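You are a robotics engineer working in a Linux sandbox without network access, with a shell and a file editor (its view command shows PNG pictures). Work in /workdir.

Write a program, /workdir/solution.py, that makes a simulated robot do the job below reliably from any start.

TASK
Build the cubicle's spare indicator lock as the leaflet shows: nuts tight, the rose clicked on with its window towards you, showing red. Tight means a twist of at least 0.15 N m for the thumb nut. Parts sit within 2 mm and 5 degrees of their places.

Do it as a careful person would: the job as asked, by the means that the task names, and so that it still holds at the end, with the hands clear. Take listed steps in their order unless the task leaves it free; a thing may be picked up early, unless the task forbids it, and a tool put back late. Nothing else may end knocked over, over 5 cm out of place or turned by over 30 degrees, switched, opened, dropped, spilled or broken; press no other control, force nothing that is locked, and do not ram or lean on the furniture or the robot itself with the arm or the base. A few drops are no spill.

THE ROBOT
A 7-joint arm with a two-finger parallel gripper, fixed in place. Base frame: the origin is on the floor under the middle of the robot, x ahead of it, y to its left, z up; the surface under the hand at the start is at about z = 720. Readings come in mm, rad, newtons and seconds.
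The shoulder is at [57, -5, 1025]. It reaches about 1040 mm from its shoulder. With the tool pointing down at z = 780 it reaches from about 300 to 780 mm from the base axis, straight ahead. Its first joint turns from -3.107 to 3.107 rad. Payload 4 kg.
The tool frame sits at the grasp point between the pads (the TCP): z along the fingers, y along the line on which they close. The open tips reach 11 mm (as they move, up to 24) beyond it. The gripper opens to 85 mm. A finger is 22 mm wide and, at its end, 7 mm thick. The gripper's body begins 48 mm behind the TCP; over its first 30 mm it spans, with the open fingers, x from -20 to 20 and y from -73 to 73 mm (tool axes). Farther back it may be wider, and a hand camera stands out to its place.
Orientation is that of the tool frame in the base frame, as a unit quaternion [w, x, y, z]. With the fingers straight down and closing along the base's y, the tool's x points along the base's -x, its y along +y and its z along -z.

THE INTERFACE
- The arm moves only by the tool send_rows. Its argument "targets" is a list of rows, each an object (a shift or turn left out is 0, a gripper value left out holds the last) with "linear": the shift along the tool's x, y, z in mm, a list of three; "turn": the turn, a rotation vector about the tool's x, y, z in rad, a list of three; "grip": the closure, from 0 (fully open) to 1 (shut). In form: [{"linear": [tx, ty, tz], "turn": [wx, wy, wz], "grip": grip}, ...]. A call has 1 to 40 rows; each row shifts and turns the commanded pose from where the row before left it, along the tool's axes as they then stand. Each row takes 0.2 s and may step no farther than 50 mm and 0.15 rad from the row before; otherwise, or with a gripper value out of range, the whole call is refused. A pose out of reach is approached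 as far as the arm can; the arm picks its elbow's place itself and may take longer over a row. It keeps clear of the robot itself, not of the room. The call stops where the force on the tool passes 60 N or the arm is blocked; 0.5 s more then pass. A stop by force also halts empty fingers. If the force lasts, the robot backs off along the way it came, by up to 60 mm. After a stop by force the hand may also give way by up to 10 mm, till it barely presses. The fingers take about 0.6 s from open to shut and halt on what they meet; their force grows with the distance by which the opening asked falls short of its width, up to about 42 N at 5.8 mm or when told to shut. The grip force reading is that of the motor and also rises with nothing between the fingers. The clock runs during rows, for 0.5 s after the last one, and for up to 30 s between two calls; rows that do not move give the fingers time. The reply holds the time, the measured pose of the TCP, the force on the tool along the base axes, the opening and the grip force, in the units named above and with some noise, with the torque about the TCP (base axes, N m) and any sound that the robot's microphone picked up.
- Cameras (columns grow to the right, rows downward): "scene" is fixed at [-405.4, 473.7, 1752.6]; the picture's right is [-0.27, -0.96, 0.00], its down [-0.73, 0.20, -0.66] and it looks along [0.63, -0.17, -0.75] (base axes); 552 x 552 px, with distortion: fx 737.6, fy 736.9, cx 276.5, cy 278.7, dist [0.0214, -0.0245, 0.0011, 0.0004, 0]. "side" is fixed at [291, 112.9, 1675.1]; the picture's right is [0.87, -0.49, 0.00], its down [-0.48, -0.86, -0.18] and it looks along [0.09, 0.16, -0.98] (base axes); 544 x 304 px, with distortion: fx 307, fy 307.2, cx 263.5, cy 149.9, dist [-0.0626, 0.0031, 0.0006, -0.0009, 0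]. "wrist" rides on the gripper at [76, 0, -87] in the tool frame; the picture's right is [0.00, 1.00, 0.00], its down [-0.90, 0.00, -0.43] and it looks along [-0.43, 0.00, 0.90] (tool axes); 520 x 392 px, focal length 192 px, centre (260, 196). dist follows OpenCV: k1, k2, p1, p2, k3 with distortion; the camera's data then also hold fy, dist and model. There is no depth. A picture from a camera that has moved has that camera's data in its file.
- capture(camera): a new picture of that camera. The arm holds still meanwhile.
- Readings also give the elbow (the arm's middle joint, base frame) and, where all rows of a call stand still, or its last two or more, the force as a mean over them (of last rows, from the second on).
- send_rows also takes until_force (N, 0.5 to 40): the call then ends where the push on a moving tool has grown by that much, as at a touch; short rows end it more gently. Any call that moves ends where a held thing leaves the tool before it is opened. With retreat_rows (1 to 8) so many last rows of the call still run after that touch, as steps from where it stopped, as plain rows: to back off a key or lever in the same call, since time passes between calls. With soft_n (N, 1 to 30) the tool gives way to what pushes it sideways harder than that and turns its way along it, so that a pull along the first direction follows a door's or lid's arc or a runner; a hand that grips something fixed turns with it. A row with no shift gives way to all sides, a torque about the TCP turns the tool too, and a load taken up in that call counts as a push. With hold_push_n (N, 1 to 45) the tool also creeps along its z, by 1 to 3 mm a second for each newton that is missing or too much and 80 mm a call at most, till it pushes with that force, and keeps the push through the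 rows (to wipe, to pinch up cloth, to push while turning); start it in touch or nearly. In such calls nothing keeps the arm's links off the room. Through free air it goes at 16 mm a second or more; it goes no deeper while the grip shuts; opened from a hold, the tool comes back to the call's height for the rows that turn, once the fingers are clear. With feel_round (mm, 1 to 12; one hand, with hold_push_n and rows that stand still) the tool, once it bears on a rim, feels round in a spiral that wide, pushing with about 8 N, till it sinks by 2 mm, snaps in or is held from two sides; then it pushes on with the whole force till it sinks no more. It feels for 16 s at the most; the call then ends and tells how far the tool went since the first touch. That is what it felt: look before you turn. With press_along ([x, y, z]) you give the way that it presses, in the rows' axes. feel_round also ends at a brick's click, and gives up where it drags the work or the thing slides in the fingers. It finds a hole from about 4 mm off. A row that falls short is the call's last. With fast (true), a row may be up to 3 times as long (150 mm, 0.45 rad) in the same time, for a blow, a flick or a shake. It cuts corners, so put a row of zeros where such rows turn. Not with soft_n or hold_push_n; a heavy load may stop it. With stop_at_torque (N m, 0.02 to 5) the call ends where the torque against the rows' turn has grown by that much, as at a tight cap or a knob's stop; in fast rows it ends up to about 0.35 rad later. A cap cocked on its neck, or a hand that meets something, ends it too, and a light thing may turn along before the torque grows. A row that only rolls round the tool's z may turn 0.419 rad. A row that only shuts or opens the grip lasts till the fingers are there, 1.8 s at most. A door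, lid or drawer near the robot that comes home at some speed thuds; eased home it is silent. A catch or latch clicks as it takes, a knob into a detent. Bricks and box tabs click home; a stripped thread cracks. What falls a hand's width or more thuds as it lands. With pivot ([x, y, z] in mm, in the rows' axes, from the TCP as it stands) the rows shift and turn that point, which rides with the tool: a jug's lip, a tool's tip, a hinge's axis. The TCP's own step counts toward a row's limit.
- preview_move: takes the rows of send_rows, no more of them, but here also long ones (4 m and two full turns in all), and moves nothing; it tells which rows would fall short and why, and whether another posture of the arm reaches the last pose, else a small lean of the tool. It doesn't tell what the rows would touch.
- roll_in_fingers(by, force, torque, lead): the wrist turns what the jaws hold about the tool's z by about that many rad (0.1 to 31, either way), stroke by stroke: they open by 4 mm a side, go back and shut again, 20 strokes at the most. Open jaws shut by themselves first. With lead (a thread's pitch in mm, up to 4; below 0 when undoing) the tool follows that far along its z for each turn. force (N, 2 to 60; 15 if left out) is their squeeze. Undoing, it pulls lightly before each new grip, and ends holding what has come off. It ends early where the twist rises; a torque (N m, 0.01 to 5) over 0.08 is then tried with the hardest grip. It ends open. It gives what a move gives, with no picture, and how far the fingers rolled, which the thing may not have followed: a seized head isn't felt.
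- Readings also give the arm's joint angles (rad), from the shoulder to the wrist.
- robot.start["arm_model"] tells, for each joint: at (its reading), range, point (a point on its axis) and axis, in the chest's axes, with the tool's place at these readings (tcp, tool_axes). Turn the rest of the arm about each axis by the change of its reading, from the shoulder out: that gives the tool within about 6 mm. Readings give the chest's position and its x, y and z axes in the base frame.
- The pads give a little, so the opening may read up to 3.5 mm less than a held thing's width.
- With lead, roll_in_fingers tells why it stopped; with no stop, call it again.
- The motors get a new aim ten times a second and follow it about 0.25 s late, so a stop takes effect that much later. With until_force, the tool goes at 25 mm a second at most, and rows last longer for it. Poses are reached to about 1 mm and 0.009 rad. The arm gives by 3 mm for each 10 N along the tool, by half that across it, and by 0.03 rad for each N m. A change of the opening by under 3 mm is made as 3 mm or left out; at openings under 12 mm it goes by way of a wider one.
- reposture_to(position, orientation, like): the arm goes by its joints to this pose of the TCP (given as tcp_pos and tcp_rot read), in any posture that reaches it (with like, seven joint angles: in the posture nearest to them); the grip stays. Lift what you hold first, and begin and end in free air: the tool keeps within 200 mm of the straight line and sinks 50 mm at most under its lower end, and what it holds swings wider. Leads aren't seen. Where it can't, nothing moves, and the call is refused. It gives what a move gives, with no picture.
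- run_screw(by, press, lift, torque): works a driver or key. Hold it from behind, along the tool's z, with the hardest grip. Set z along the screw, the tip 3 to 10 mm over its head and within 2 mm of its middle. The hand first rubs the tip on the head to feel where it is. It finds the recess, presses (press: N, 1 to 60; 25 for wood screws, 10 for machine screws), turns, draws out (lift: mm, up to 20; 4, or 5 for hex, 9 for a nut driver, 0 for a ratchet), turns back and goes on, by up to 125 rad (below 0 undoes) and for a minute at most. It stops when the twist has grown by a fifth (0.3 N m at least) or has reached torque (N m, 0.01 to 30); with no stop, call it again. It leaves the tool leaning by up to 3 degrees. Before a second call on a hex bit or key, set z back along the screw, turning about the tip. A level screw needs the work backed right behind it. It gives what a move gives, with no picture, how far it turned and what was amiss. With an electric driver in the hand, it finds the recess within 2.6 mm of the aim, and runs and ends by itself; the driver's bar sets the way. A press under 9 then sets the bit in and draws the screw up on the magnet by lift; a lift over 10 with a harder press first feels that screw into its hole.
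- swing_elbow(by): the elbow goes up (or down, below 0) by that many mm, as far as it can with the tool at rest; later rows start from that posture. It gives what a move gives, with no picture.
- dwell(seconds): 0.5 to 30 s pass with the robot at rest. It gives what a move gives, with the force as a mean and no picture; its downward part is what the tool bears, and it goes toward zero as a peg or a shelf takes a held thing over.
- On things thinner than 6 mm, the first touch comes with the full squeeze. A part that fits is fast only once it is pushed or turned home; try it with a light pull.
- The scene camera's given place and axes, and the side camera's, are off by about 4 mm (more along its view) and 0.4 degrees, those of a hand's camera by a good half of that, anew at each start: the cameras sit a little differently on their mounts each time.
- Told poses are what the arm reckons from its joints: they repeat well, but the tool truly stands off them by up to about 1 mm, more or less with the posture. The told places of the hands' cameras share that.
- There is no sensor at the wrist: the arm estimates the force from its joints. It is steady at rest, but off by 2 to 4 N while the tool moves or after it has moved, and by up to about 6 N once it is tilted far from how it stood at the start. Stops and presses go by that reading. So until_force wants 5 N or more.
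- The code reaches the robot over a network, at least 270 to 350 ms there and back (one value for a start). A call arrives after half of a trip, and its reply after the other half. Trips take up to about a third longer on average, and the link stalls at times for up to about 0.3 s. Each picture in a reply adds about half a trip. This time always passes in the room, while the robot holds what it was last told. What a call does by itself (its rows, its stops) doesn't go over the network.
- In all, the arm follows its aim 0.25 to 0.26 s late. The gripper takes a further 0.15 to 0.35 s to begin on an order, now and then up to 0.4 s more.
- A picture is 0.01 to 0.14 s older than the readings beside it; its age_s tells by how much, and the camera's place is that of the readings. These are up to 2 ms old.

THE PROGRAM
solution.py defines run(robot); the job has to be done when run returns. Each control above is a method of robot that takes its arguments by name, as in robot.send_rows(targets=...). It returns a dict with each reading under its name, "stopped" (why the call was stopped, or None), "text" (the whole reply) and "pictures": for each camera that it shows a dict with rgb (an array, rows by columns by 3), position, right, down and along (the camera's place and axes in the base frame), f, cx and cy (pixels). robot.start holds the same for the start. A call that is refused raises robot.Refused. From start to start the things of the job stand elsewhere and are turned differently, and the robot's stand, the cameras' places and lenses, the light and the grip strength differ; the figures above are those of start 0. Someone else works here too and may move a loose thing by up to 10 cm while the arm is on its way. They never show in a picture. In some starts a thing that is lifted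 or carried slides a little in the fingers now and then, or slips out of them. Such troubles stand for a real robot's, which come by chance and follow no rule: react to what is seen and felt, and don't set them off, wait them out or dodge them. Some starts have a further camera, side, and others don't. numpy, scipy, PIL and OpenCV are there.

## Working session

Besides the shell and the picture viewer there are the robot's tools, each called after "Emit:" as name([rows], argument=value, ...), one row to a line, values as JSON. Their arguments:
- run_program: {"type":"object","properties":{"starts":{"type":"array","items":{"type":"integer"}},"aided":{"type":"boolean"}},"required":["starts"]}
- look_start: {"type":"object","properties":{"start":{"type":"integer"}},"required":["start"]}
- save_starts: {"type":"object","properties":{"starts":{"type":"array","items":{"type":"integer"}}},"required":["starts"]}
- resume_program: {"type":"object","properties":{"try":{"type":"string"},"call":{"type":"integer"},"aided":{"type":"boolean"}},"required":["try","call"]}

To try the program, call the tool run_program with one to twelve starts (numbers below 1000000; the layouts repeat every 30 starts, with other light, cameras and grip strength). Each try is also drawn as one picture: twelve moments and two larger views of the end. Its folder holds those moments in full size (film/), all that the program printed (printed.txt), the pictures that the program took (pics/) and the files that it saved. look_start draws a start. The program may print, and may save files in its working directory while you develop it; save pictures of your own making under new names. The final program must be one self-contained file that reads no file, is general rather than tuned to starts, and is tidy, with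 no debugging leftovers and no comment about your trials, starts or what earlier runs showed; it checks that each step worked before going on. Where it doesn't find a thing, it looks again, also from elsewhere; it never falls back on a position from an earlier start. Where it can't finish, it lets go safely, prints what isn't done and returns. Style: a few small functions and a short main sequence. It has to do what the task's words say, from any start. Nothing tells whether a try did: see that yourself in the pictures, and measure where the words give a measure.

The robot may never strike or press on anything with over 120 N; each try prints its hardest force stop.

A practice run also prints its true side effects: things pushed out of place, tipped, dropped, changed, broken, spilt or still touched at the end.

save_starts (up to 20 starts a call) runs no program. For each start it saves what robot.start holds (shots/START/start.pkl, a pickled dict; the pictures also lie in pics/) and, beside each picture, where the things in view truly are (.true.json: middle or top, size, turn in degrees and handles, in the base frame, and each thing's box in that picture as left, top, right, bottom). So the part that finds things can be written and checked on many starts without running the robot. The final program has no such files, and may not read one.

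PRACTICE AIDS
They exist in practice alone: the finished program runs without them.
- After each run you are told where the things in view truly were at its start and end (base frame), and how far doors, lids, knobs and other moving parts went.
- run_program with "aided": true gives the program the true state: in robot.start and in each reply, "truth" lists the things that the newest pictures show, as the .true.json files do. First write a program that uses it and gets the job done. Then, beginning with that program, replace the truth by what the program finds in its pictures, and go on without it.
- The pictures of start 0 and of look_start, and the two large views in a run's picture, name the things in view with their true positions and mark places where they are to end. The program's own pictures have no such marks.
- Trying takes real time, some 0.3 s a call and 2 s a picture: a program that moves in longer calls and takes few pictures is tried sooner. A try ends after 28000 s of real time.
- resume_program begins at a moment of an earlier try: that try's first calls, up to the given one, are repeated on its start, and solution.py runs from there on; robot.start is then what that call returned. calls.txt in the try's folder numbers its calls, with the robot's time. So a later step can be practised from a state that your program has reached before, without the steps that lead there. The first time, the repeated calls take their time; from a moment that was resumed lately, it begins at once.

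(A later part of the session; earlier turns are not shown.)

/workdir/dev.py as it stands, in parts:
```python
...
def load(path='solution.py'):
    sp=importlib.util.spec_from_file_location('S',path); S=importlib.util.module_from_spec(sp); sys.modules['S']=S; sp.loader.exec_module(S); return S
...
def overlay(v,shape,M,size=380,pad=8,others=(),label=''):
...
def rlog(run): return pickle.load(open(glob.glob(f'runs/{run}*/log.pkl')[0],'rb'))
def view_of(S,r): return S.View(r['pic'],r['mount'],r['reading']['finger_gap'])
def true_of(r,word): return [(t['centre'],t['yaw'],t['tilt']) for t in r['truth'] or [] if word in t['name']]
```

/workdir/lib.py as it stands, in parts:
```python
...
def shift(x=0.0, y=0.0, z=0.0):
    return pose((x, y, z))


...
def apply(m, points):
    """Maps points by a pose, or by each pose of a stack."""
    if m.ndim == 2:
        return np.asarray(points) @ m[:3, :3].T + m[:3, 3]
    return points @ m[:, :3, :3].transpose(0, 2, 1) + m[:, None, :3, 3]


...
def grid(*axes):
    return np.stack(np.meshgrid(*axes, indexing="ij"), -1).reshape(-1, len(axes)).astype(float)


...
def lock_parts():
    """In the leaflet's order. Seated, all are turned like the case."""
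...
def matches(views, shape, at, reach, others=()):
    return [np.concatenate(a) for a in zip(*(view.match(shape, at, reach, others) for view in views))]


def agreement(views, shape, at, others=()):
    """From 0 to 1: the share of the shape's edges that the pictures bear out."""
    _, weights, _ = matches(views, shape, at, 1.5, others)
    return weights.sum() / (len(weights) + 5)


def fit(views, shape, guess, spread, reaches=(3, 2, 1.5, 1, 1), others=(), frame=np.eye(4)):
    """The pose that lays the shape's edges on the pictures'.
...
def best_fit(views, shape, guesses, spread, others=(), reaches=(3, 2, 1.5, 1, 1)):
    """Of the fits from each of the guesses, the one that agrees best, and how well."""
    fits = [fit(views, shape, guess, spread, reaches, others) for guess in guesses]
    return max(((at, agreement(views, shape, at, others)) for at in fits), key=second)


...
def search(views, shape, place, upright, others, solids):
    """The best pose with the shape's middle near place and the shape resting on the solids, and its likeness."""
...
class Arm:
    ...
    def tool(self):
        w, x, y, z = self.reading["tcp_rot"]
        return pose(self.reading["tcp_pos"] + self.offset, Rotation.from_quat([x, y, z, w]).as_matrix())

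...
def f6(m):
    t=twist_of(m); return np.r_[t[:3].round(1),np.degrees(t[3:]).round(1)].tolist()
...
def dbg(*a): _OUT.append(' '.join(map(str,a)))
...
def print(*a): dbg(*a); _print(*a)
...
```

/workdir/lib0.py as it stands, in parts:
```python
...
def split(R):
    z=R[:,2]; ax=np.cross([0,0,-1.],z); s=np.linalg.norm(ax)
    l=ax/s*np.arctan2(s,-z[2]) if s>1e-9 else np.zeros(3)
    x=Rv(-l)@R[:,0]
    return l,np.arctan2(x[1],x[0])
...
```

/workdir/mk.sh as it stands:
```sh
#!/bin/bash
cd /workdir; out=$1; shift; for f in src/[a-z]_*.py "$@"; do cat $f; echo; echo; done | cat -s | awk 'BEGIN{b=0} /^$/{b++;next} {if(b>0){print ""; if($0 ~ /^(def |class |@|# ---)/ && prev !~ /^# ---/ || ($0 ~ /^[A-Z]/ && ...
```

```bash
cd /workdir; export OMP_NUM_THREADS=1 OPENBLAS_NUM_THREADS=1; sed -n 98,116p runs/015_start82/calls.txt | tr '\n' ';'; python3 - <<'E'
import dev,numpy as np
S=dev.load('lib.py'); L=dev.rlog('015_start82')
for r in L:
    if 80<r['n']<260:
        print(r['n'],r['tag'][1:4],[(np.round(c,1).tolist(),y) for c,y,t in dev.true_of(r,'case')],[(np.round(c,1).tolist(),y) for c,y,t in dev.true_of(r,'bar')], np.round(r['reading']['joint angles'],2).tolist())
E
```

```text
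98 230.9 s send_rows;99 232.6 s send_rows;100 234.6 s send_rows;101 236.1 s send_rows;102 237.7 s send_rows;103 241.6 s send_rows;104 241.9 s capture;105 243.7 s send_rows;106 245.4 s send_rows;107 247.1 s send_rows;108 248.8 s send_rows;109 253.7 s send_rows;110 255.5 s send_rows;111 257.6 s send_rows;112 258.9 s send_rows;113 260.7 s send_rows;114 262.4 s send_rows;115 264.1 s send_rows;116 264.5 s capture;85 ['view', 'views_round', 'offset_seen'] [([633.0, 442.0, 750.0], -45.0)] [([456.0, 511.0, 736.0], -34.0)] [0.7, 1.31, 0.22, 0.32, -0.22, 1.51, 1.72]
87 ['view', 'views_round', 'offset_seen'] [([633.0, 442.0, 750.0], -45.0)] [([456.0, 511.0, 736.0], -34.0)] [0.74, 1.3, 0.45, 0.36, -0.44, 1.5, -1.37]
90 ['view', 'views_round', 'examine'] [([633.0, 442.0, 750.0], -45.0)] [([456.0, 511.0, 736.0], -34.0)] [1.1, 1.08, 0.49, 1.0, -0.47, 1.17, -1.44]
92 ['view', 'views_round', 'examine'] [([633.0, 442.0, 750.0], -45.0)] [([456.0, 511.0, 736.0], -34.0)] [0.98, 1.05, 0.17, 0.98, -0.16, 1.13, -0.04]
94 ['view', 'views_round', 'examine'] [([633.0, 442.0, 750.0], -45.0)] [([456.0, 511.0, 736.0], -34.0)] [0.83, 1.06, -0.19, 0.97, 0.19, 1.13, 1.35]
97 ['pick', 'fit_part', 'persist'] [([633.0, 442.0, 750.0], -45.0)] [([456.0, 511.0, 736.0], -34.0)] [0.82, 1.06, -0.24, 0.97, 0.23, 1.14, 1.52]
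104 ['insert', 'fit_part', 'persist'] [([633.0, 442.0, 750.0], -45.0)] [([660.0, 416.0, 775.0], -45.0)] [0.58, 1.32, -0.19, 0.31, 0.18, 1.48, 1.72]
116 ['view', 'views_round', 'examine'] [([630.0, 439.0, 750.0], -46.0)] [([657.0, 412.0, 750.0], -46.0)] [0.58, 1.32, -0.18, 0.31, 0.18, 1.49, 1.73]
118 ['view', 'views_round', 'examine'] [([630.0, 439.0, 750.0], -46.0)] [([657.0, 412.0, 750.0], -46.0)] [0.6, 1.31, -0.04, 0.34, 0.04, 1.47, 0.18]
120 ['view', 'views_round', 'examine'] [([630.0, 439.0, 750.0], -46.0)] [([657.0, 412.0, 750.0], -46.0)] [0.62, 1.31, 0.1, 0.34, -0.1, 1.47, -1.37]
123 ['pick', 'fit_part', 'persist'] [([630.0, 439.0, 750.0], -46.0)] [([657.0, 412.0, 750.0], -46.0)] [0.58, 1.32, -0.16, 0.3, 0.15, 1.51, 1.71]
130 ['insert', 'fit_part', 'persist'] [([630.0, 439.0, 750.0], -46.0)] [([660.0, 416.0, 775.0], -45.0)] [0.58, 1.31, -0.16, 0.34, 0.16, 1.47, 1.72]
139 ['view', 'views_round', 'offset_seen'] [([630.0, 439.0, 750.0], -47.0)] [([656.0, 412.0, 750.0], -47.0)] [0.58, 1.31, -0.16, 0.34, 0.16, 1.47, 1.68]
141 ['view', 'views_round', 'offset_seen'] [([630.0, 439.0, 750.0], -47.0)] [([656.0, 412.0, 750.0], -47.0)] [0.62, 1.31, 0.14, 0.32, -0.14, 1.49, -1.4]
146 ['view', 'views_round', 'examine'] [([630.0, 439.0, 750.0], -47.0)] [([656.0, 412.0, 750.0], -47.0)] [0.62, 1.3, 0.14, 0.35, -0.14, 1.47, -1.39]
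148 ['view', 'views_round', 'examine'] [([630.0, 439.0, 750.0], -47.0)] [([656.0, 412.0, 750.0], -47.0)] [0.6, 1.32, -0.0, 0.31, 0.0, 1.5, 0.15]
150 ['view', 'views_round', 'examine'] [([630.0, 439.0, 750.0], -47.0)] [([656.0, 412.0, 750.0], -47.0)] [0.58, 1.3, -0.15, 0.36, 0.15, 1.46, 1.69]
153 ['pick', 'fit_part', 'persist'] [([630.0, 439.0, 750.0], -47.0)] [([656.0, 412.0, 750.0], -47.0)] [0.58, 1.31, -0.15, 0.32, 0.14, 1.5, 1.69]
159 ['insert', 'fit_part', 'persist'] [([630.0, 439.0, 750.0], -47.0)] [([659.0, 414.0, 776.0], -46.0)] [0.59, 1.32, -0.15, 0.3, 0.15, 1.5, 1.7]
169 ['insert', 'fit_part', 'persist'] [([630.0, 439.0, 750.0], -46.0)] [([658.0, 414.0, 773.0], -46.0)] [0.6, 1.43, -0.15, 0.06, 0.14, 1.66, 1.74]
175 ['insert', 'fit_part', 'persist'] [([631.0, 440.0, 750.0], -46.0)] [([658.0, 412.0, 772.0], -45.0)] [0.59, 1.4, -0.16, 0.13, 0.15, 1.62, 1.75]
187 ['view', 'views_round', 'offset_seen'] [([631.0, 439.0, 750.0], -47.0)] [([658.0, 411.0, 750.0], -46.0)] [0.58, 1.32, -0.16, 0.31, 0.15, 1.49, 1.69]
189 ['view', 'views_round', 'offset_seen'] [([631.0, 439.0, 750.0], -47.0)] [([658.0, 411.0, 750.0], -46.0)] [0.62, 1.32, 0.12, 0.32, -0.11, 1.49, -1.4]
194 ['view', 'views_round', 'examine'] [([631.0, 439.0, 750.0], -47.0)] [([658.0, 411.0, 750.0], -46.0)] [0.62, 1.31, 0.12, 0.32, -0.11, 1.49, -1.4]
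196 ['view', 'views_round', 'examine'] [([631.0, 439.0, 750.0], -47.0)] [([658.0, 411.0, 750.0], -46.0)] [0.6, 1.32, -0.02, 0.31, 0.02, 1.49, 0.14]
198 ['view', 'views_round', 'examine'] [([631.0, 439.0, 750.0], -47.0)] [([658.0, 411.0, 750.0], -46.0)] [0.58, 1.32, -0.16, 0.32, 0.15, 1.49, 1.69]
201 ['pick', 'fit_part', 'persist'] [([631.0, 439.0, 750.0], -47.0)] [([658.0, 411.0, 750.0], -46.0)] [0.59, 1.33, -0.16, 0.28, 0.15, 1.52, 1.72]
210 ['insert', 'fit_part', 'persist'] [([631.0, 439.0, 750.0], -47.0)] [([660.0, 414.0, 776.0], -47.0)] [0.59, 1.33, -0.16, 0.3, 0.15, 1.5, 1.7]
220 ['insert', 'fit_part', 'persist'] [([631.0, 440.0, 750.0], -47.0)] [([657.0, 415.0, 773.0], -46.0)] [0.6, 1.4, -0.15, 0.15, 0.14, 1.61, 1.72]
231 ['view', 'views_round', 'offset_seen'] [([631.0, 440.0, 750.0], -46.0)] [([656.0, 413.0, 750.0], -47.0)] [0.58, 1.3, -0.15, 0.35, 0.15, 1.46, 1.7]
233 ['view', 'views_round', 'offset_seen'] [([631.0, 440.0, 750.0], -46.0)] [([656.0, 413.0, 750.0], -47.0)] [0.62, 1.3, 0.15, 0.36, -0.15, 1.46, -1.38]
238 ['view', 'views_round', 'examine'] [([631.0, 440.0, 750.0], -46.0)] [([656.0, 413.0, 750.0], -47.0)] [0.63, 1.29, 0.15, 0.39, -0.14, 1.44, -1.38]
240 ['view', 'views_round', 'examine'] [([631.0, 440.0, 750.0], -46.0)] [([656.0, 413.0, 750.0], -47.0)] [0.6, 1.3, -0.01, 0.35, 0.01, 1.46, 0.16]
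242 ['view', 'views_round', 'examine'] [([631.0, 440.0, 750.0], -46.0)] [([656.0, 413.0, 750.0], -47.0)] [0.57, 1.3, -0.18, 0.38, 0.16, 1.45, 1.7]
245 ['pick', 'fit_part', 'persist'] [([631.0, 440.0, 750.0], -46.0)] [([656.0, 413.0, 750.0], -47.0)] [0.59, 1.32, -0.17, 0.29, 0.17, 1.52, 1.68]
256 ['view', 'overview', 'survey'] [([631.0, 440.0, 750.0], -46.0)] [([657.0, 412.0, 750.0], -46.0)] [1.22, 1.13, 0.34, 0.67, -0.31, 1.38, -1.79]
258 ['view', 'overview', 'survey'] [([631.0, 440.0, 750.0], -46.0)] [([657.0, 412.0, 750.0], -46.0)] [1.0, 1.01, 0.32, 0.92, -0.29, 1.24, -1.52]
```

Emit:
save_starts(starts=[32,62,92,45,75,55])

```text
shots/32: start.pkl, pics/000_scene.true.json, pics/000_wrist.true.json, pics/000_side.true.json
shots/62: start.pkl, pics/000_scene.true.json, pics/000_wrist.true.json, pics/000_side.true.json
shots/92: start.pkl, pics/000_scene.true.json, pics/000_wrist.true.json, pics/000_side.true.json
shots/45: start.pkl, pics/000_scene.true.json, pics/000_wrist.true.json, pics/000_side.true.json
shots/75: start.pkl, pics/000_scene.true.json, pics/000_wrist.true.json, pics/000_side.true.json
shots/55: start.pkl, pics/000_scene.true.json, pics/000_wrist.true.json, pics/000_side.true.json
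```

```bash
cd /workdir; export OMP_NUM_THREADS=1 OPENBLAS_NUM_THREADS=1; cat t12.py; cat t17.py; python3 - <<'E'
import pickle,numpy as np
for n in (2,32,62,92,15,45,75,25,55):
    s=pickle.load(open(f'shots/{n}/start.pkl','rb')); print(n,np.round(s['tcp_pos']).tolist(),np.round(s['joint angles'],1).tolist(),np.round(s['elbow']).tolist())
E
```

```text
from dev import *
import time,sys
S=load('lib.py'); np.set_printoptions(precision=1,suppress=True,linewidth=200); inv=S.inv; norm=S.norm
NM={'click block':'click block','crank hub':'crank hub','latch bar':'sliding latch bar','cover':'cover plate','left nut':'thumb nut','right nut':'thumb nut','disc':'red and blue indicator disc','rose':'window rose'}
M=pickle.load(open('mounts.pkl','rb')); sel=[int(a) for a in sys.argv[1:]]
class R: pass
S.dbg=lambda *a: out.append(a)
for s,log in logs():
    if sel and s not in sel: continue
    r=R(); r.start=pickle.load(open(f'shots/{s}/start.pkl','rb')); b=S.Bench(S.Arm(r)); out=[]
    B=board_of(S,log); b.board=B@S.shift(4,-4,0); views=[S.View(r['pic']) for r in log if r['tag']=='sv']; t0=time.time()
    S.find_case(b,views); print('start',s,*out.pop(),end=' ')
    for v in views: v.camera=v.tool@M[s]
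    b.move_case(S.fit(views,S.CASE,b.case,S.LEVEL,(6,4,3,2,1.5,1)))
    b.board=S.fit(views,S.BOARD,S.shift(z=b.case[2,3]-729)@b.board,[9,9,.01,1e-4,1e-4,.05],(6,4,3,2,1.5,1)); print('case on board',f6(inv(b.board)@b.case),round(S.agreement(views,S.BOARD,b.board),2))
    S._id(b,views); print('     ',f'{time.time()-t0:.0f}s',' '.join(f"{a[1].split()[-1]}:{'U' if a[2] else 'A'}{a[3]:.2f}" for a in out))
    for p in b.parts:
        if p.at is None: print('    MISSING',p.name); continue
        c=S.apply(p.at,p.shape.middle); t=min([t for t in log[0]['truth'] if t['name']==NM[p.name]],key=lambda t:norm(c-t['centre']))
        e=norm(c-t['centre']); y=np.degrees(S.wrap(S.heading(p.at)-np.radians(t['yaw']))); T=np.degrees(S.tilt(p.at))
        if e>5: print(f"    {p.name} e{e:.0f} y{y:.0f} T{T:.0f}/{t['tilt']}")
from dev import *
import time,sys
S=load('lib.py'); np.set_printoptions(precision=1,suppress=True,linewidth=200); inv=S.inv; norm=S.norm
NM={'click block':'click block','crank hub':'crank hub','latch bar':'sliding latch bar','cover':'cover plate','left nut':'thumb nut','disc':'red and blue indicator disc','rose':'window rose'}
M=pickle.load(open('mounts.pkl','rb')); SH={NM[p.name]:p.shape for p in S.lock_parts() if p.name in NM}
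for s,log in logs():
    if s%2!=int(sys.argv[1]): continue
    B=board_of(S,log)@S.shift(z=-.7); odd=[r for r in log if r['tag'].startswith('odd')]
    ts=[t for t in log[0]['truth'] if not('board' in t['name'] or 'leaflet' in t['name'] or not(t['tilt'] or t['foot_top_z'][0]<728))]
    for k,t in enumerate(ts):
        vs=[S.View(r['pic'],M[s]) for r in odd[3*k:3*k+3]]; sh=SH[t['name']]; p=np.array(t['centre'])+[3,-3,2]; t0=time.time()
        (a,l),(a2,l2)=(S.search(vs,sh,p,u,(),[(S.BOARD,B)]) for u in(True,False))
        print(s,t['name'].split()[-1],f"T{t['tilt']} U{l:.2f} A{l2:.2f} T{np.degrees(S.tilt(a2)):.0f} y{np.degrees(S.wrap(S.heading(a2)-np.radians(t['yaw']))):.0f} gap {S.clearance(S.apply(a2,sh.points),[(S.BOARD,B)]).min():.1f} {time.time()-t0:.0f}s")
        pickle.dump((t['name'],a2),open(f'v/odd{s}_{k}.pkl','wb'))
    if s==1:
        board,case,ats=pickle.load(open(f'v/found{s}.pkl','rb')); views=[S.View(r['pic'],M[s]) for r in log if r['tag']=='sv']; P=S.lock_parts()
        oth=[(S.CASE,case)]+[(p.shape,a) for p,a in zip(P,ats) if p.name in('cover','disc','left nut','right nut')]; t=[t for t in log[0]['truth'] if t['name']=='click block'][0]
        for p in S.islice(S.likely_places(views,board,P[0].shape,oth),5): print('   place',p-t['centre'],S.search(views,P[0].shape,p,True,oth,[(S.BOARD,board)])[1])
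2 [484.0, -96.0, 1078.0] [0.1, 0.3, 0.5, 1.4, -0.2, 1.5, -2.8] [191.0, 11.0, 1424.0]
32 [459.0, -27.0, 1062.0] [2.2, -0.8, 1.4, 1.6, 0.8, 1.7, 2.4] [230.0, -238.0, 1327.0]
62 [429.0, 122.0, 1033.0] [-0.4, 0.4, -1.1, 1.6, 0.3, 1.3, 2.5] [195.0, -74.0, 1417.0]
92 [148.0, 435.0, 1008.0] [1.4, 0.4, 0.0, 1.5, 0.0, 1.2, 1.8] [95.0, 142.0, 1419.0]
15 [455.0, 9.0, 1027.0] [2.2, -0.8, 1.5, 1.7, 0.8, 1.6, 2.3] [242.0, -222.0, 1333.0]
45 [481.0, 98.0, 1021.0] [-0.4, 0.5, -0.9, 1.5, 0.4, 1.3, 2.6] [227.0, -74.0, 1404.0]
75 [394.0, 260.0, 980.0] [0.5, 0.4, -0.3, 1.7, 0.1, 1.1, 2.4] [190.0, 60.0, 1420.0]
25 [457.0, -50.0, 1078.0] [2.1, -0.8, 1.4, 1.5, 0.8, 1.7, 2.5] [214.0, -242.0, 1333.0]
55 [349.0, 368.0, 980.0] [0.8, 0.4, -0.1, 1.5, 0.1, 1.2, 2.2] [185.0, 127.0, 1406.0]
```

```bash
cd /workdir; export OMP_NUM_THREADS=1 OPENBLAS_NUM_THREADS=1; cat > t22.py <<'E'
from dev import *
import time,sys
S=load('lib.py'); np.set_printoptions(precision=2,suppress=True,linewidth=200); inv=S.inv; norm=S.norm
P={p.name:p for p in S.lock_parts()}
def worst(views,shape,at,others):
    _,w,r=S.matches(views,shape,at,1.5,others); r=r[:,:3]
    if len(w)<5: return 0,0
    N=r.T@r; W=r.T@(w[:,None]*r)
    return w.sum()/(len(w)+5), np.linalg.eigvals(np.linalg.solve(N+1e-6*np.eye(3),W)).real.min()
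for run in sys.argv[1:]:
    L=rlog(run); ex=[r for r in L if 'examine' in r['tag']]; names=[l.split()[1:3] for l in open(glob.glob(f'runs/{run}*/dbg.txt')[0]) if l.startswith('  examine')]
    for k in range(len(ex)//3):
        rs=ex[3*k:3*k+3]; r=rs[0]; name=[n for n in P if n.split()[0]==names[k][0]][0]; at0=r['parts'][name][0]; sh=P[name].shape
        vs=[view_of(S,x) for x in rs]; oth=[(S.CASE,r['case'])]+[(P[n].shape,a) for n,(a,f) in r['parts'].items() if a is not None and n!=name]
        sol=[(S.BOARD,r['board'])]+oth; place=S.apply(at0,sh.middle)
        t=min(rs[1]['truth'],key=lambda t:norm(t['centre']-place)); out=f"{run[4:]} {name.split()[-1]:5} true {t['name'].split()[-1]:5} d{norm(t['centre']-place):.0f} T{t['tilt']:3}|"
        for nm in [name]+{'crank hub':['left nut'],'left nut':['crank hub'],'right nut':['crank hub']}.get(name,[]):
            for up in (True,False) if (t['tilt'] or nm!=name or norm(t['centre']-place)>8) else (True,):
                a,l=S.search(vs,P[nm].shape,place,up,oth,sol)
                if a is not None:
                    m,w=worst(vs,P[nm].shape,a,oth); out+=f" {nm.split()[-1]}{'U' if up else 'A'} {l:.2f} (e{m:.2f} w{w:.2f})"
        print(out,flush=True)
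E
(python3 t22.py 015_start50 015_start82 015_start47 > v/t22a.txt &  python3 t22.py 015_start36 015_start31 013_start33 > v/t22b.txt; wait); cat v/t22a.txt v/t22b.txt
```

```text
start50 block true block d1 T  0| blockU 0.62 (e0.62 w0.60)
start50 hub   true nut   d3 T 46| hubU 0.28 (e0.20 w0.15) hubA 0.35 (e0.24 w0.13) nutU 0.39 (e0.25 w0.18) nutA 0.64 (e0.53 w0.50)
start50 hub   true nut   d5 T 46| hubU 0.26 (e0.17 w0.11) hubA 0.31 (e0.22 w0.10) nutU 0.35 (e0.24 w0.15) nutA 0.64 (e0.52 w0.45)
start50 hub   true nut   d2 T 46| hubU 0.25 (e0.16 w0.11) hubA 0.34 (e0.20 w0.12) nutU 0.37 (e0.24 w0.17) nutA 0.64 (e0.53 w0.45)
start50 hub   true nut   d6 T 46| hubU 0.25 (e0.17 w0.13) hubA 0.36 (e0.24 w0.14) nutU 0.41 (e0.27 w0.18) nutA 0.64 (e0.53 w0.48)
start50 hub   true nut   d7 T 46| hubU 0.26 (e0.16 w0.11) hubA 0.36 (e0.25 w0.18) nutU 0.39 (e0.24 w0.16) nutA 0.66 (e0.53 w0.46)
start50 hub   true nut   d8 T 46| hubU 0.25 (e0.15 w0.10) hubA 0.35 (e0.22 w0.18) nutU 0.38 (e0.22 w0.15) nutA 0.66 (e0.54 w0.48)
start50 hub   true nut   d106 T  0| hubU 0.00 (e0.12 w0.03) hubA 0.00 (e0.23 w0.03) nutU 0.00 (e0.12 w0.03) nutA 0.00 (e0.29 w0.06)
start50 hub   true hub   d24 T 47| hubU 0.00 (e0.13 w0.11) hubA 0.20 (e0.24 w0.19) nutU 0.00 (e0.15 w0.12) nutA 0.00 (e0.26 w0.12)
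start50 hub   true hub   d19 T 47| hubU 0.19 (e0.23 w0.16) hubA 0.00 (e0.17 w0.14) nutU 0.00 (e0.16 w0.07) nutA 0.16 (e0.23 w0.16)
start82 block true block d1 T  0| blockU 0.60 (e0.60 w0.58)
start82 hub   true hub   d2 T  0| hubU 0.56 (e0.47 w0.43) nutU 0.35 (e0.23 w0.21) nutA 0.39 (e0.30 w0.26)
start82 bar   true bar   d2 T  0| barU 0.58 (e0.58 w0.55)
start82 bar   true bar   d5 T  0| barU 0.51 (e0.51 w0.47)
start82 bar   true bar   d4 T  0| barU 0.53 (e0.53 w0.50)
start82 bar   true bar   d3 T  0| barU 0.56 (e0.56 w0.52)
start82 bar   true bar   d3 T  0| barU 0.52 (e0.52 w0.48)
start82 bar   true plate d241 T  0| barU 0.26 (e0.26 w0.02) barA 0.40 (e0.40 w0.01)
start82 bar   true plate d246 T  0| barU 0.22 (e0.22 w0.02) barA 0.41 (e0.41 w0.05)
start82 bar   true plate d250 T  0| barU 0.26 (e0.27 w0.04) barA 0.42 (e0.42 w0.07)
start82 bar   true plate d251 T  0| barU 0.21 (e0.21 w0.03) barA 0.44 (e0.44 w0.06)
start82 bar   true plate d239 T  0| barU 0.23 (e0.23 w0.03) barA 0.42 (e0.42 w0.06)
start47 block true block d1 T 28| blockU 0.21 (e0.21 w0.14) blockA 0.61 (e0.61 w0.57)
start47 block true block d2 T  0| blockU 0.69 (e0.69 w0.69)
start47 hub   true hub   d3 T  0| hubU 0.52 (e0.42 w0.37) nutU 0.00 (e0.16 w0.12) nutA 0.35 (e0.26 w0.20)
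start47 bar   true bar   d2 T  0| barU 0.45 (e0.45 w0.42)
start47 cover true plate d1 T  0| coverU 0.63 (e0.63 w0.57)
start47 nut   true nut   d2 T  0| nutU 0.63 (e0.55 w0.50) hubU 0.26 (e0.16 w0.15) hubA 0.37 (e0.23 w0.19)
start47 nut   true nut   d3 T  0| nutU 0.64 (e0.55 w0.51) hubU 0.26 (e0.16 w0.14) hubA 0.37 (e0.23 w0.20)
start47 disc  true disc  d2 T 34| discU 0.26 (e0.31 w0.23) discA 0.62 (e0.62 w0.52)
start47 disc  true disc  d1 T  0| discU 0.60 (e0.60 w0.56)
start47 rose  true rose  d1 T  0| roseU 0.59 (e0.59 w0.57)
start36 block true block d2 T  0| blockU 0.60 (e0.60 w0.50)
start36 hub   true hub   d4 T 97| hubU 0.26 (e0.16 w0.13) hubA 0.42 (e0.32 w0.30) nutU 0.31 (e0.20 w0.15) nutA 0.35 (e0.23 w0.19)
start36 hub   true hub   d4 T 96| hubU 0.25 (e0.14 w0.13) hubA 0.45 (e0.30 w0.29) nutU 0.28 (e0.18 w0.13) nutA 0.31 (e0.20 w0.13)
start36 hub   true hub   d2 T  0| hubU 0.48 (e0.44 w0.40) nutU 0.27 (e0.19 w0.13) nutA 0.33 (e0.28 w0.19)
start36 bar   true bar   d2 T  0| barU 0.53 (e0.53 w0.51)
start36 cover true plate d2 T  0| coverU 0.63 (e0.63 w0.57)
start36 nut   true nut   d78 T  0| nutU 0.00 (e0.09 w0.03) nutA 0.00 (e0.10 w0.03) hubU 0.00 (e0.10 w0.05) hubA 0.00 (e0.07 w0.03)
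start36 nut   true nut   d3 T  0| nutU 0.64 (e0.55 w0.48) hubU 0.28 (e0.16 w0.14) hubA 0.38 (e0.25 w0.19)
start36 nut   true nut   d2 T  0| nutU 0.66 (e0.60 w0.54) hubU 0.28 (e0.17 w0.13) hubA 0.37 (e0.22 w0.18)
start36 nut   true nut   d2 T  0| nutU 0.67 (e0.63 w0.57) hubU 0.26 (e0.15 w0.12) hubA 0.40 (e0.26 w0.20)
start36 disc  true disc  d2 T  0| discU 0.66 (e0.66 w0.58)
start36 rose  true rose  d2 T  0| roseU 0.61 (e0.61 w0.58)
start36 rose  true rose  d2 T  0| roseU 0.63 (e0.63 w0.59)
start31 block true block d2 T  0| blockU 0.62 (e0.62 w0.58)
start31 hub   true hub   d2 T  0| hubU 0.52 (e0.42 w0.37) nutU 0.00 (e0.14 w0.08) nutA 0.33 (e0.24 w0.19)
start31 hub   true hub   d2 T  0| hubU 0.49 (e0.41 w0.40) nutU 0.31 (e0.20 w0.19) nutA 0.35 (e0.27 w0.21)
start31 bar   true bar   d1 T  0| barU 0.57 (e0.57 w0.54)
start31 cover true plate d1 T  0| coverU 0.58 (e0.58 w0.47)
start31 cover true plate d1 T  0| coverU 0.61 (e0.61 w0.57)
start31 nut   true nut   d2 T  0| nutU 0.66 (e0.67 w0.62) hubU 0.25 (e0.16 w0.14) hubA 0.38 (e0.24 w0.20)
start31 nut   true nut   d1 T  0| nutU 0.64 (e0.58 w0.56) hubU 0.24 (e0.14 w0.12) hubA 0.37 (e0.25 w0.22)
start31 nut   true nut   d3 T  0| nutU 0.65 (e0.63 w0.60) hubU 0.26 (e0.14 w0.13) hubA 0.37 (e0.22 w0.18)
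start31 disc  true disc  d5 T 34| discU 0.29 (e0.30 w0.20) discA 0.68 (e0.68 w0.60)
start31 disc  true disc  d3 T  0| discU 0.64 (e0.64 w0.60)
start31 rose  true rose  d2 T  0| roseU 0.56 (e0.57 w0.55)
start33 block true block d2 T 22| blockU 0.23 (e0.23 w0.19) blockA 0.66 (e0.66 w0.62)
start33 block true block d2 T  0| blockU 0.71 (e0.71 w0.70)
start33 hub   true hub   d9 T 98| hubU 0.23 (e0.14 w0.12) hubA 0.47 (e0.32 w0.30) nutU 0.32 (e0.22 w0.15) nutA 0.36 (e0.24 w0.22)
start33 hub   true hub   d1 T  0| hubU 0.50 (e0.39 w0.36) nutU 0.31 (e0.21 w0.15) nutA 0.34 (e0.23 w0.16)
start33 bar   true bar   d2 T  0| barU 0.48 (e0.48 w0.46)
start33 cover true plate d1 T  0| coverU 0.66 (e0.66 w0.58)
start33 nut   true nut   d8 T  0| nutU 0.55 (e0.49 w0.47) nutA 0.56 (e0.52 w0.51) hubU 0.24 (e0.17 w0.13) hubA 0.31 (e0.22 w0.21)
start33 nut   true nut   d3 T 90| nutU 0.31 (e0.17 w0.10) nutA 0.59 (e0.47 w0.39) hubU 0.26 (e0.16 w0.14) hubA 0.35 (e0.23 w0.18)
start33 nut   true nut   d2 T 90| nutU 0.35 (e0.19 w0.15) nutA 0.63 (e0.49 w0.42) hubU 0.26 (e0.15 w0.12) hubA 0.38 (e0.24 w0.23)
start33 nut   true nut   d5 T  0| nutU 0.62 (e0.51 w0.48) hubU 0.30 (e0.19 w0.15) hubA 0.38 (e0.26 w0.23)
start33 disc  true disc  d1 T  0| discU 0.66 (e0.66 w0.60)
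start33 rose  true rose  d1 T  0| roseU 0.63 (e0.63 w0.59)
```

```bash
cd /workdir; export OMP_NUM_THREADS=1 OPENBLAS_NUM_THREADS=1; cat crops.py | head -30; cat > t23.py <<'E'
from dev import *
S=load('lib.py'); inv=S.inv
P={p.name:p for p in S.lock_parts()}; sh=P['crank hub'].shape; ims=[]
for run in '015_start31','015_start36','015_start82':
    L=rlog(run)
    for i,r in enumerate(L):
        v=view_of(S,r)
        if r['load']=='crank hub':
            a=v.tool@inv(r['grasp']); a=S.fit([v],sh,a,[1.5,.3,.5,.005,.005,.05],frame=r['grasp']); ims.append(overlay(v,sh,a,300,label=f"{run[4:]} held {S.agreement([v],sh,a):.2f}"))
        if r['tag'][1]=='pick' and L[i+1]['load']=='crank hub' or run=='015_start36' and r['tag'][1]=='pick' and 60<r['n']<100:
            for q in L[i-3:i-1]:
                v=view_of(S,q); a=r['parts']['crank hub'][0]; ims.append(overlay(v,sh,a,300,label=f"{run[4:]} {S.agreement([v],sh,a):.2f}"))
cv2.imwrite('v/o.png',grid(ims,4))
E
python3 t23.py
```

```text
import pickle, sys, numpy as np, cv2
def virt(p,P,half,n=300,gain=None):
    """virtual camera looking at P, z up"""
    c=p['position']; d=P-c; D=np.linalg.norm(d); d/=D
    r=np.cross(d,[0,0,1.]); 
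    if np.linalg.norm(r)<0.3: r=p['right']-d*(d@p['right'])
    r/=np.linalg.norm(r); dn=np.cross(d,r)
    hx,hy=half if isinstance(half,tuple) else (half,half)
    s,t=np.meshgrid(np.linspace(-hx,hx,n),np.linspace(-hy,hy,int(n*hy/hx)))
    Q=P-c+s[...,None]*r+t[...,None]*dn
    z=Q@p['along']; x=p['cx']+p['f']*(Q@p['right'])/z; y=p['cy']+p['f']*(Q@p['down'])/z
    im=cv2.remap(p['rgb'],(x-.5).astype(np.float32),(y-.5).astype(np.float32),cv2.INTER_CUBIC)
    im=(255*(im/max(60,np.percentile(im,99.5))).clip(0,1)**0.7).astype(np.uint8)
    return im[...,::-1]
def grid(ims,cols):
    h=max(i.shape[0] for i in ims); w=max(i.shape[1] for i in ims)
    M=np.zeros(((len(ims)+cols-1)//cols*h,cols*w,3),np.uint8)
    for k,im in enumerate(ims): M[k//cols*h:k//cols*h+im.shape[0],k%cols*w:k%cols*w+im.shape[1]]=im
    return M
if __name__=='__main__':
    log=pickle.load(open('runs/006_start6/log.pkl','rb'))
    C=dict(block=([247,411,735],22),hub=([321,254,727],22),disc=([401,210,738],24),nut=([448,255,735],18),rose=([593,336,736],30),bar=([352,506,736],48),cover=([368,318,739],72),case=([456,407,748],80))
    for names,out,n,cols in ((['block','hub'],'a',260,6),(['disc','nut','rose'],'b',220,7),(['bar'],'c',380,4),(['case'],'d',520,3)):
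        ims=[virt(r['pictures']['wrist'],np.array(C[r['tag']][0],float),C[r['tag']][1],n) for r in log if r['tag'] in names]
        cv2.imwrite(f'v/{out}.png',grid(ims,cols))
```

View /workdir/v/o.png

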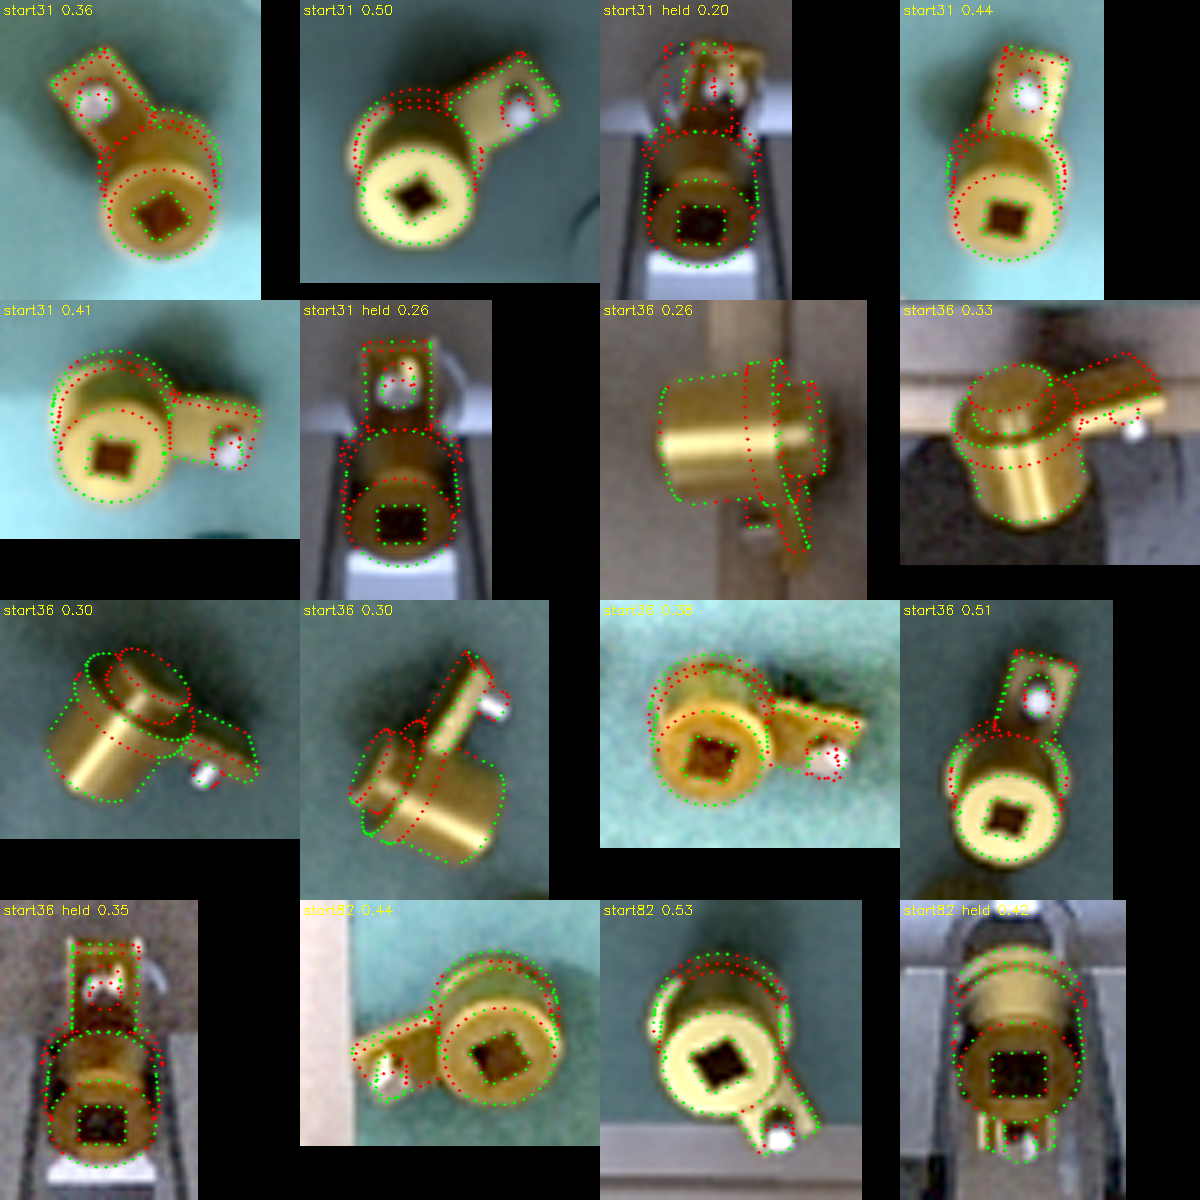

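```bash
cd /workdir; cp -r src src_015; cat > edit.py <<'E'
def sub(path,a,b):
    s=open(path).read(); assert s.count(a)==1,(path,a,s.count(a)); open(path,'w').write(s.replace(a,b))
def between(path,a,b,new):
    s=open(path).read(); i=s.index(a); j=s.index(b,i) if b else len(s); open(path,'w').write(s[:i]+new+s[j:])
E
python3 - <<'E'
from edit import *
between('src/d_vision.py','def agreement','def fit(','''def agreement(views, shape, at, others=()):
    """From 0 to 1: the share of the shape's edges that the pictures bear out, in the weakest direction."""
    _, weights, rates = matches(views, shape, at, 1.5, others)
    rates = rates[:, :3]
    shares = np.linalg.solve(rates.T @ rates + np.eye(3), rates.T @ (weights[:, None] * rates))
    return max(0, np.linalg.eigvals(shares).real.min())


''')
E
./mk.sh lib.py tail.py; export OMP_NUM_THREADS=1 OPENBLAS_NUM_THREADS=1; cat > t24.py <<'E'
# case tracking and held scores with the new measure
from dev import *
import time,sys
S=load('lib.py'); np.set_printoptions(precision=2,suppress=True,linewidth=200); inv=S.inv; norm=S.norm
P={p.name:p for p in S.lock_parts()}
for run in sys.argv[1:]:
    L=rlog(run); print(run)
    for i,r in enumerate(L):
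        fitted=[(P[n].shape,a) for n,(a,f) in r['parts'].items() if a is not None]
        if r['tag'][1]=='insert':
            v=view_of(S,r); sh=P[r['load']].shape; g=v.tool@inv(r['grasp']); oth=fitted+[(sh,g)]; vs=[v]
            firm=S.fit([v],sh,g,[1.5,.3,.05,.005,.005,.05],frame=r['grasp']); tag=f"held {r['load'].split()[-1]:5} {S.agreement([v],sh,firm):.2f}"
        elif 'offset_seen' in r['tag'] and 'offset_seen' in L[i-1]['tag']:
            vs=[view_of(S,x) for x in L[i-1:i+1]]; oth=fitted; tag='two views      '
        else: continue
        t0=time.time(); sp=[5,5,.5 if len(vs)>1 else .02,.001,.001,.1]
        at,sc=S.best_fit(vs,S.CASE,[r['case']@S.shift(*w) for w in S.grid((0,-3,3),(0,-3,3))],sp,oth)
        far=S.best_fit(vs,S.CASE,[r['case']@S.shift(17,25)@S.shift(*w) for w in S.grid((0,-3,3),(0,-3,3))],sp,oth)[1]
        print('  ',r['n'],tag,f"old {S.agreement(vs,S.CASE,r['case'],oth):.2f} new {sc:.2f} far {far:.2f}",np.array(f6(inv(r['case'])@at))[[0,1,5]],f'{time.time()-t0:.1f}s')
E
(python3 t24.py 015_start82 015_start47 > v/a.txt &  python3 t24.py 015_start36 015_start31 > v/b.txt; wait); cat v/a.txt v/b.txt
```

```text
015_start82
   49 held block 0.28 old 0.47 new 0.47 far 0.07 [-0.19  0.07 -0.05] 2.2s
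   59 two views       old 0.40 new 0.53 far 0.08 [0.17 0.04 0.  ] 3.6s
   76 held hub   0.22 old 0.38 new 0.40 far 0.06 [-0.04  0.03 -0.09] 1.5s
   87 two views       old 0.50 new 0.49 far 0.09 [-0.12 -0.07 -0.03] 3.7s
   104 held bar   0.27 old 0.47 new 0.49 far 0.07 [ 0.2  -0.05  0.03] 1.7s
   130 held bar   0.29 old 0.18 new 0.52 far 0.06 [ 0.1  -3.56 -1.31] 1.8s
   141 two views       old 0.22 new 0.53 far 0.08 [ 0.15 -3.22 -0.98] 3.5s
   159 held bar   0.30 old 0.25 new 0.52 far 0.05 [ 0.15 -2.86 -0.32] 1.7s
   169 held bar   0.27 old 0.13 new 0.54 far 0.06 [-0.32 -2.39 -0.19] 1.7s
   175 held bar   0.27 old 0.13 new 0.52 far 0.07 [-0.16 -2.36 -0.06] 1.6s
   189 two views       old 0.26 new 0.54 far 0.08 [-0.02 -2.63 -0.21] 3.6s
   210 held bar   0.31 old 0.19 new 0.56 far 0.06 [ 0.12 -2.59 -0.06] 1.7s
   220 held bar   0.28 old 0.14 new 0.54 far 0.06 [-0.13 -2.19  0.03] 1.6s
   233 two views       old 0.29 new 0.57 far 0.06 [-0.04 -2.78  0.07] 3.6s
015_start47
   72 held block 0.33 old 0.23 new 0.39 far 0.04 [-0.41 -0.01 -0.08] 1.8s
   81 two views       old 0.36 new 0.48 far 0.05 [-0.16  0.19 -0.07] 3.9s
   97 held hub   0.26 old 0.42 new 0.41 far 0.03 [-0.1  -0.21 -0.04] 1.8s
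   107 two views       old 0.42 new 0.44 far 0.05 [0.14 0.06 0.07] 4.0s
   125 held bar   0.25 old 0.26 new 0.44 far 0.04 [ 0.28 -0.41  0.06] 1.5s
   137 two views       old 0.44 new 0.48 far 0.05 [ 0.12 -0.02  0.11] 3.4s
   153 held cover 0.45 old 0.16 new 0.12 far 0.02 [-1.92 -1.55  0.88] 1.1s
   167 two views       old 0.16 new 0.29 far 0.03 [ 0.54 -0.67 -0.21] 2.4s
   184 held nut   0.21 old 0.33 new 0.39 far 0.03 [-0.19  0.13 -0.06] 1.1s
   194 two views       old 0.33 new 0.39 far 0.03 [ 0.01 -0.01  0.02] 2.2s
   206 two views       old 0.26 new 0.38 far 0.03 [-0.52 -0.11  0.06] 2.3s
   208 two views       old 0.32 new 0.50 far 0.03 [-0.49 -0.57  0.18] 2.3s
   224 held nut   0.22 old 0.20 new 0.26 far 0.02 [-0.51  0.42 -0.11] 1.1s
   234 two views       old 0.20 new 0.32 far 0.02 [ 0.78  0.33 -0.05] 2.6s
   246 two views       old 0.34 new 0.34 far 0.02 [ 0.07 -0.02 -0.13] 2.6s
   248 two views       old 0.43 new 0.47 far 0.02 [-0.07 -0.06 -0.19] 2.5s
   287 held disc  0.29 old 0.20 new 0.23 far 0.02 [-0.22  1.43  0.24] 1.1s
   298 two views       old 0.24 new 0.29 far 0.02 [-0.03 -0.17  0.11] 2.4s
   315 held rose  0.41 old 0.21 new 0.28 far 0.02 [-0.23  1.65 -0.01] 1.1s
   329 two views       old 0.24 new 0.32 far 0.03 [0.17 1.31 0.18] 2.5s
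015_start36
   49 held block 0.37 old 0.42 new 0.39 far 0.06 [-0.22  0.13 -0.03] 1.7s
   61 two views       old 0.44 new 0.51 far 0.07 [-0.04 -0.19 -0.08] 3.6s
   123 held hub   0.19 old 0.41 new 0.44 far 0.05 [-0.25 -0.11 -0.01] 1.7s
   134 two views       old 0.41 new 0.45 far 0.09 [0.13 0.01 0.  ] 3.7s
   150 held bar   0.25 old 0.46 new 0.47 far 0.07 [-0.    0.04  0.04] 1.7s
   159 two views       old 0.51 new 0.52 far 0.09 [0.09 0.01 0.03] 3.6s
   176 held cover 0.44 old 0.17 new 0.18 far 0.04 [-0.21  0.16 -0.05] 1.2s
   188 two views       old 0.18 new 0.35 far 0.04 [ 0.83 -0.35 -0.03] 2.9s
   273 held nut   0.20 old 0.25 new 0.36 far 0.03 [-0.07  1.8   0.05] 1.4s
   288 two views       old 0.38 new 0.44 far 0.05 [ 0.17 -0.43  0.12] 2.9s
   301 two views       old 0.24 new 0.38 far 0.06 [-0.02  0.2  -0.05] 3.0s
   303 two views       old 0.27 new 0.39 far 0.05 [-0.36  0.3  -0.27] 3.0s
   319 held nut   0.23 old 0.28 new 0.35 far 0.05 [-0.35 -0.41  0.1 ] 1.4s
   328 two views       old 0.37 new 0.46 far 0.04 [ 0.11 -0.28  0.08] 3.2s
   342 two views       old 0.48 new 0.49 far 0.04 [ 0.15  0.1  -0.04] 3.3s
   344 two views       old 0.40 new 0.45 far 0.04 [ 0.23  0.14 -0.09] 3.2s
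   361 held disc  0.29 old 0.24 new 0.29 far 0.05 [-1.38  0.18  0.07] 1.3s
   371 two views       old 0.35 new 0.34 far 0.04 [0.05 0.04 0.03] 2.9s
   388 held rose  0.14 old 0.35 new 0.38 far 0.05 [-0.08  1.43 -0.06] 1.2s
   412 held rose  0.43 old 0.24 new 0.34 far 0.04 [-0.12  1.51  0.07] 1.2s
   423 two views       old 0.39 new 0.39 far 0.04 [-0.01  0.14 -0.1 ] 2.4s
015_start31
   49 held block 0.36 old 0.26 new 0.27 far 0.04 [ 0.12  0.1  -0.04] 1.3s
   60 two views       old 0.45 new 0.47 far 0.05 [ 0.07 -0.14 -0.17] 3.3s
   76 held hub   0.14 old 0.39 new 0.42 far 0.04 [-0.1   0.17 -0.02] 1.5s
   102 held hub   0.13 old 0.42 new 0.43 far 0.05 [0.04 0.12 0.  ] 1.6s
   114 two views       old 0.42 new 0.44 far 0.05 [-0.12  0.16  0.1 ] 3.5s
   130 held bar   0.40 old 0.21 new 0.26 far 0.02 [-0.26 -0.49  0.15] 1.3s
   141 two views       old 0.46 new 0.49 far 0.04 [ 0.14  0.1  -0.05] 3.0s
   158 held cover 0.49 old 0.16 new 0.14 far 0.02 [-0.28  0.4  -0.38] 1.1s
   203 held cover 0.47 old 0.22 new 0.19 far 0.02 [ 2.66 -0.4  -0.07] 1.0s
   214 two views       old 0.30 new 0.30 far 0.04 [ 0.04  0.13 -0.07] 2.4s
   231 held nut   0.27 old 0.31 new 0.30 far 0.01 [-0.17 -0.02 -0.17] 1.1s
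   240 two views       old 0.31 new 0.34 far 0.02 [ 0.79 -0.44  0.11] 2.3s
   256 two views       old 0.35 new 0.37 far 0.02 [-0.09  0.89  0.18] 2.2s
   258 two views       old 0.34 new 0.36 far 0.02 [-0.05 -0.12 -0.01] 2.2s
   312 held nut   0.25 old 0.47 new 0.43 far 0.01 [-0.12 -0.19 -0.18] 1.1s
   326 two views       old 0.39 new 0.41 far 0.03 [-0.   -0.01 -0.07] 2.5s
   339 two views       old 0.25 new 0.39 far 0.03 [-1.65 -1.99  0.37] 2.5s
   341 two views       old 0.45 new 0.48 far 0.03 [ 0.04 -0.18 -0.12] 2.4s
   377 held disc  0.36 old 0.45 new 0.51 far 0.03 [ 0.06 -0.22  0.  ] 1.4s
   388 two views       old 0.33 new 0.34 far 0.05 [-0.19  0.17 -0.04] 2.6s
   406 held rose  0.28 old 0.15 new 0.28 far 0.04 [-1.6   1.11  0.36] 1.1s
   419 two views       old 0.33 new 0.31 far 0.03 [-0.13  1.09  0.08] 2.4s
```

```bash
cd /workdir; export OMP_NUM_THREADS=1 OPENBLAS_NUM_THREADS=1; cat > t25.py <<'E'
from dev import *
S=load('lib.py'); inv=S.inv
P={p.name:p for p in S.lock_parts()}; ims=[]
for run,ns in ('015_start47',(137,153,167,329)),('015_start36',(188,273,388)),('015_start31',(339,419)):
    L=rlog(run)
    for r in L:
        if r['n'] in ns:
            v=view_of(S,r); oth=[(P[n].shape,a) for n,(a,f) in r['parts'].items() if a is not None]
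            if r['load']: oth.append((P[r['load']].shape,v.tool@inv(r['grasp'])))
            ims.append(overlay(v,S.CASE,r['case'],500,others=oth,label=f"{run[4:]} {r['n']}"))
cv2.imwrite('v/o.png',grid(ims,3))
E
python3 t25.py
```

```text
(no output)
```

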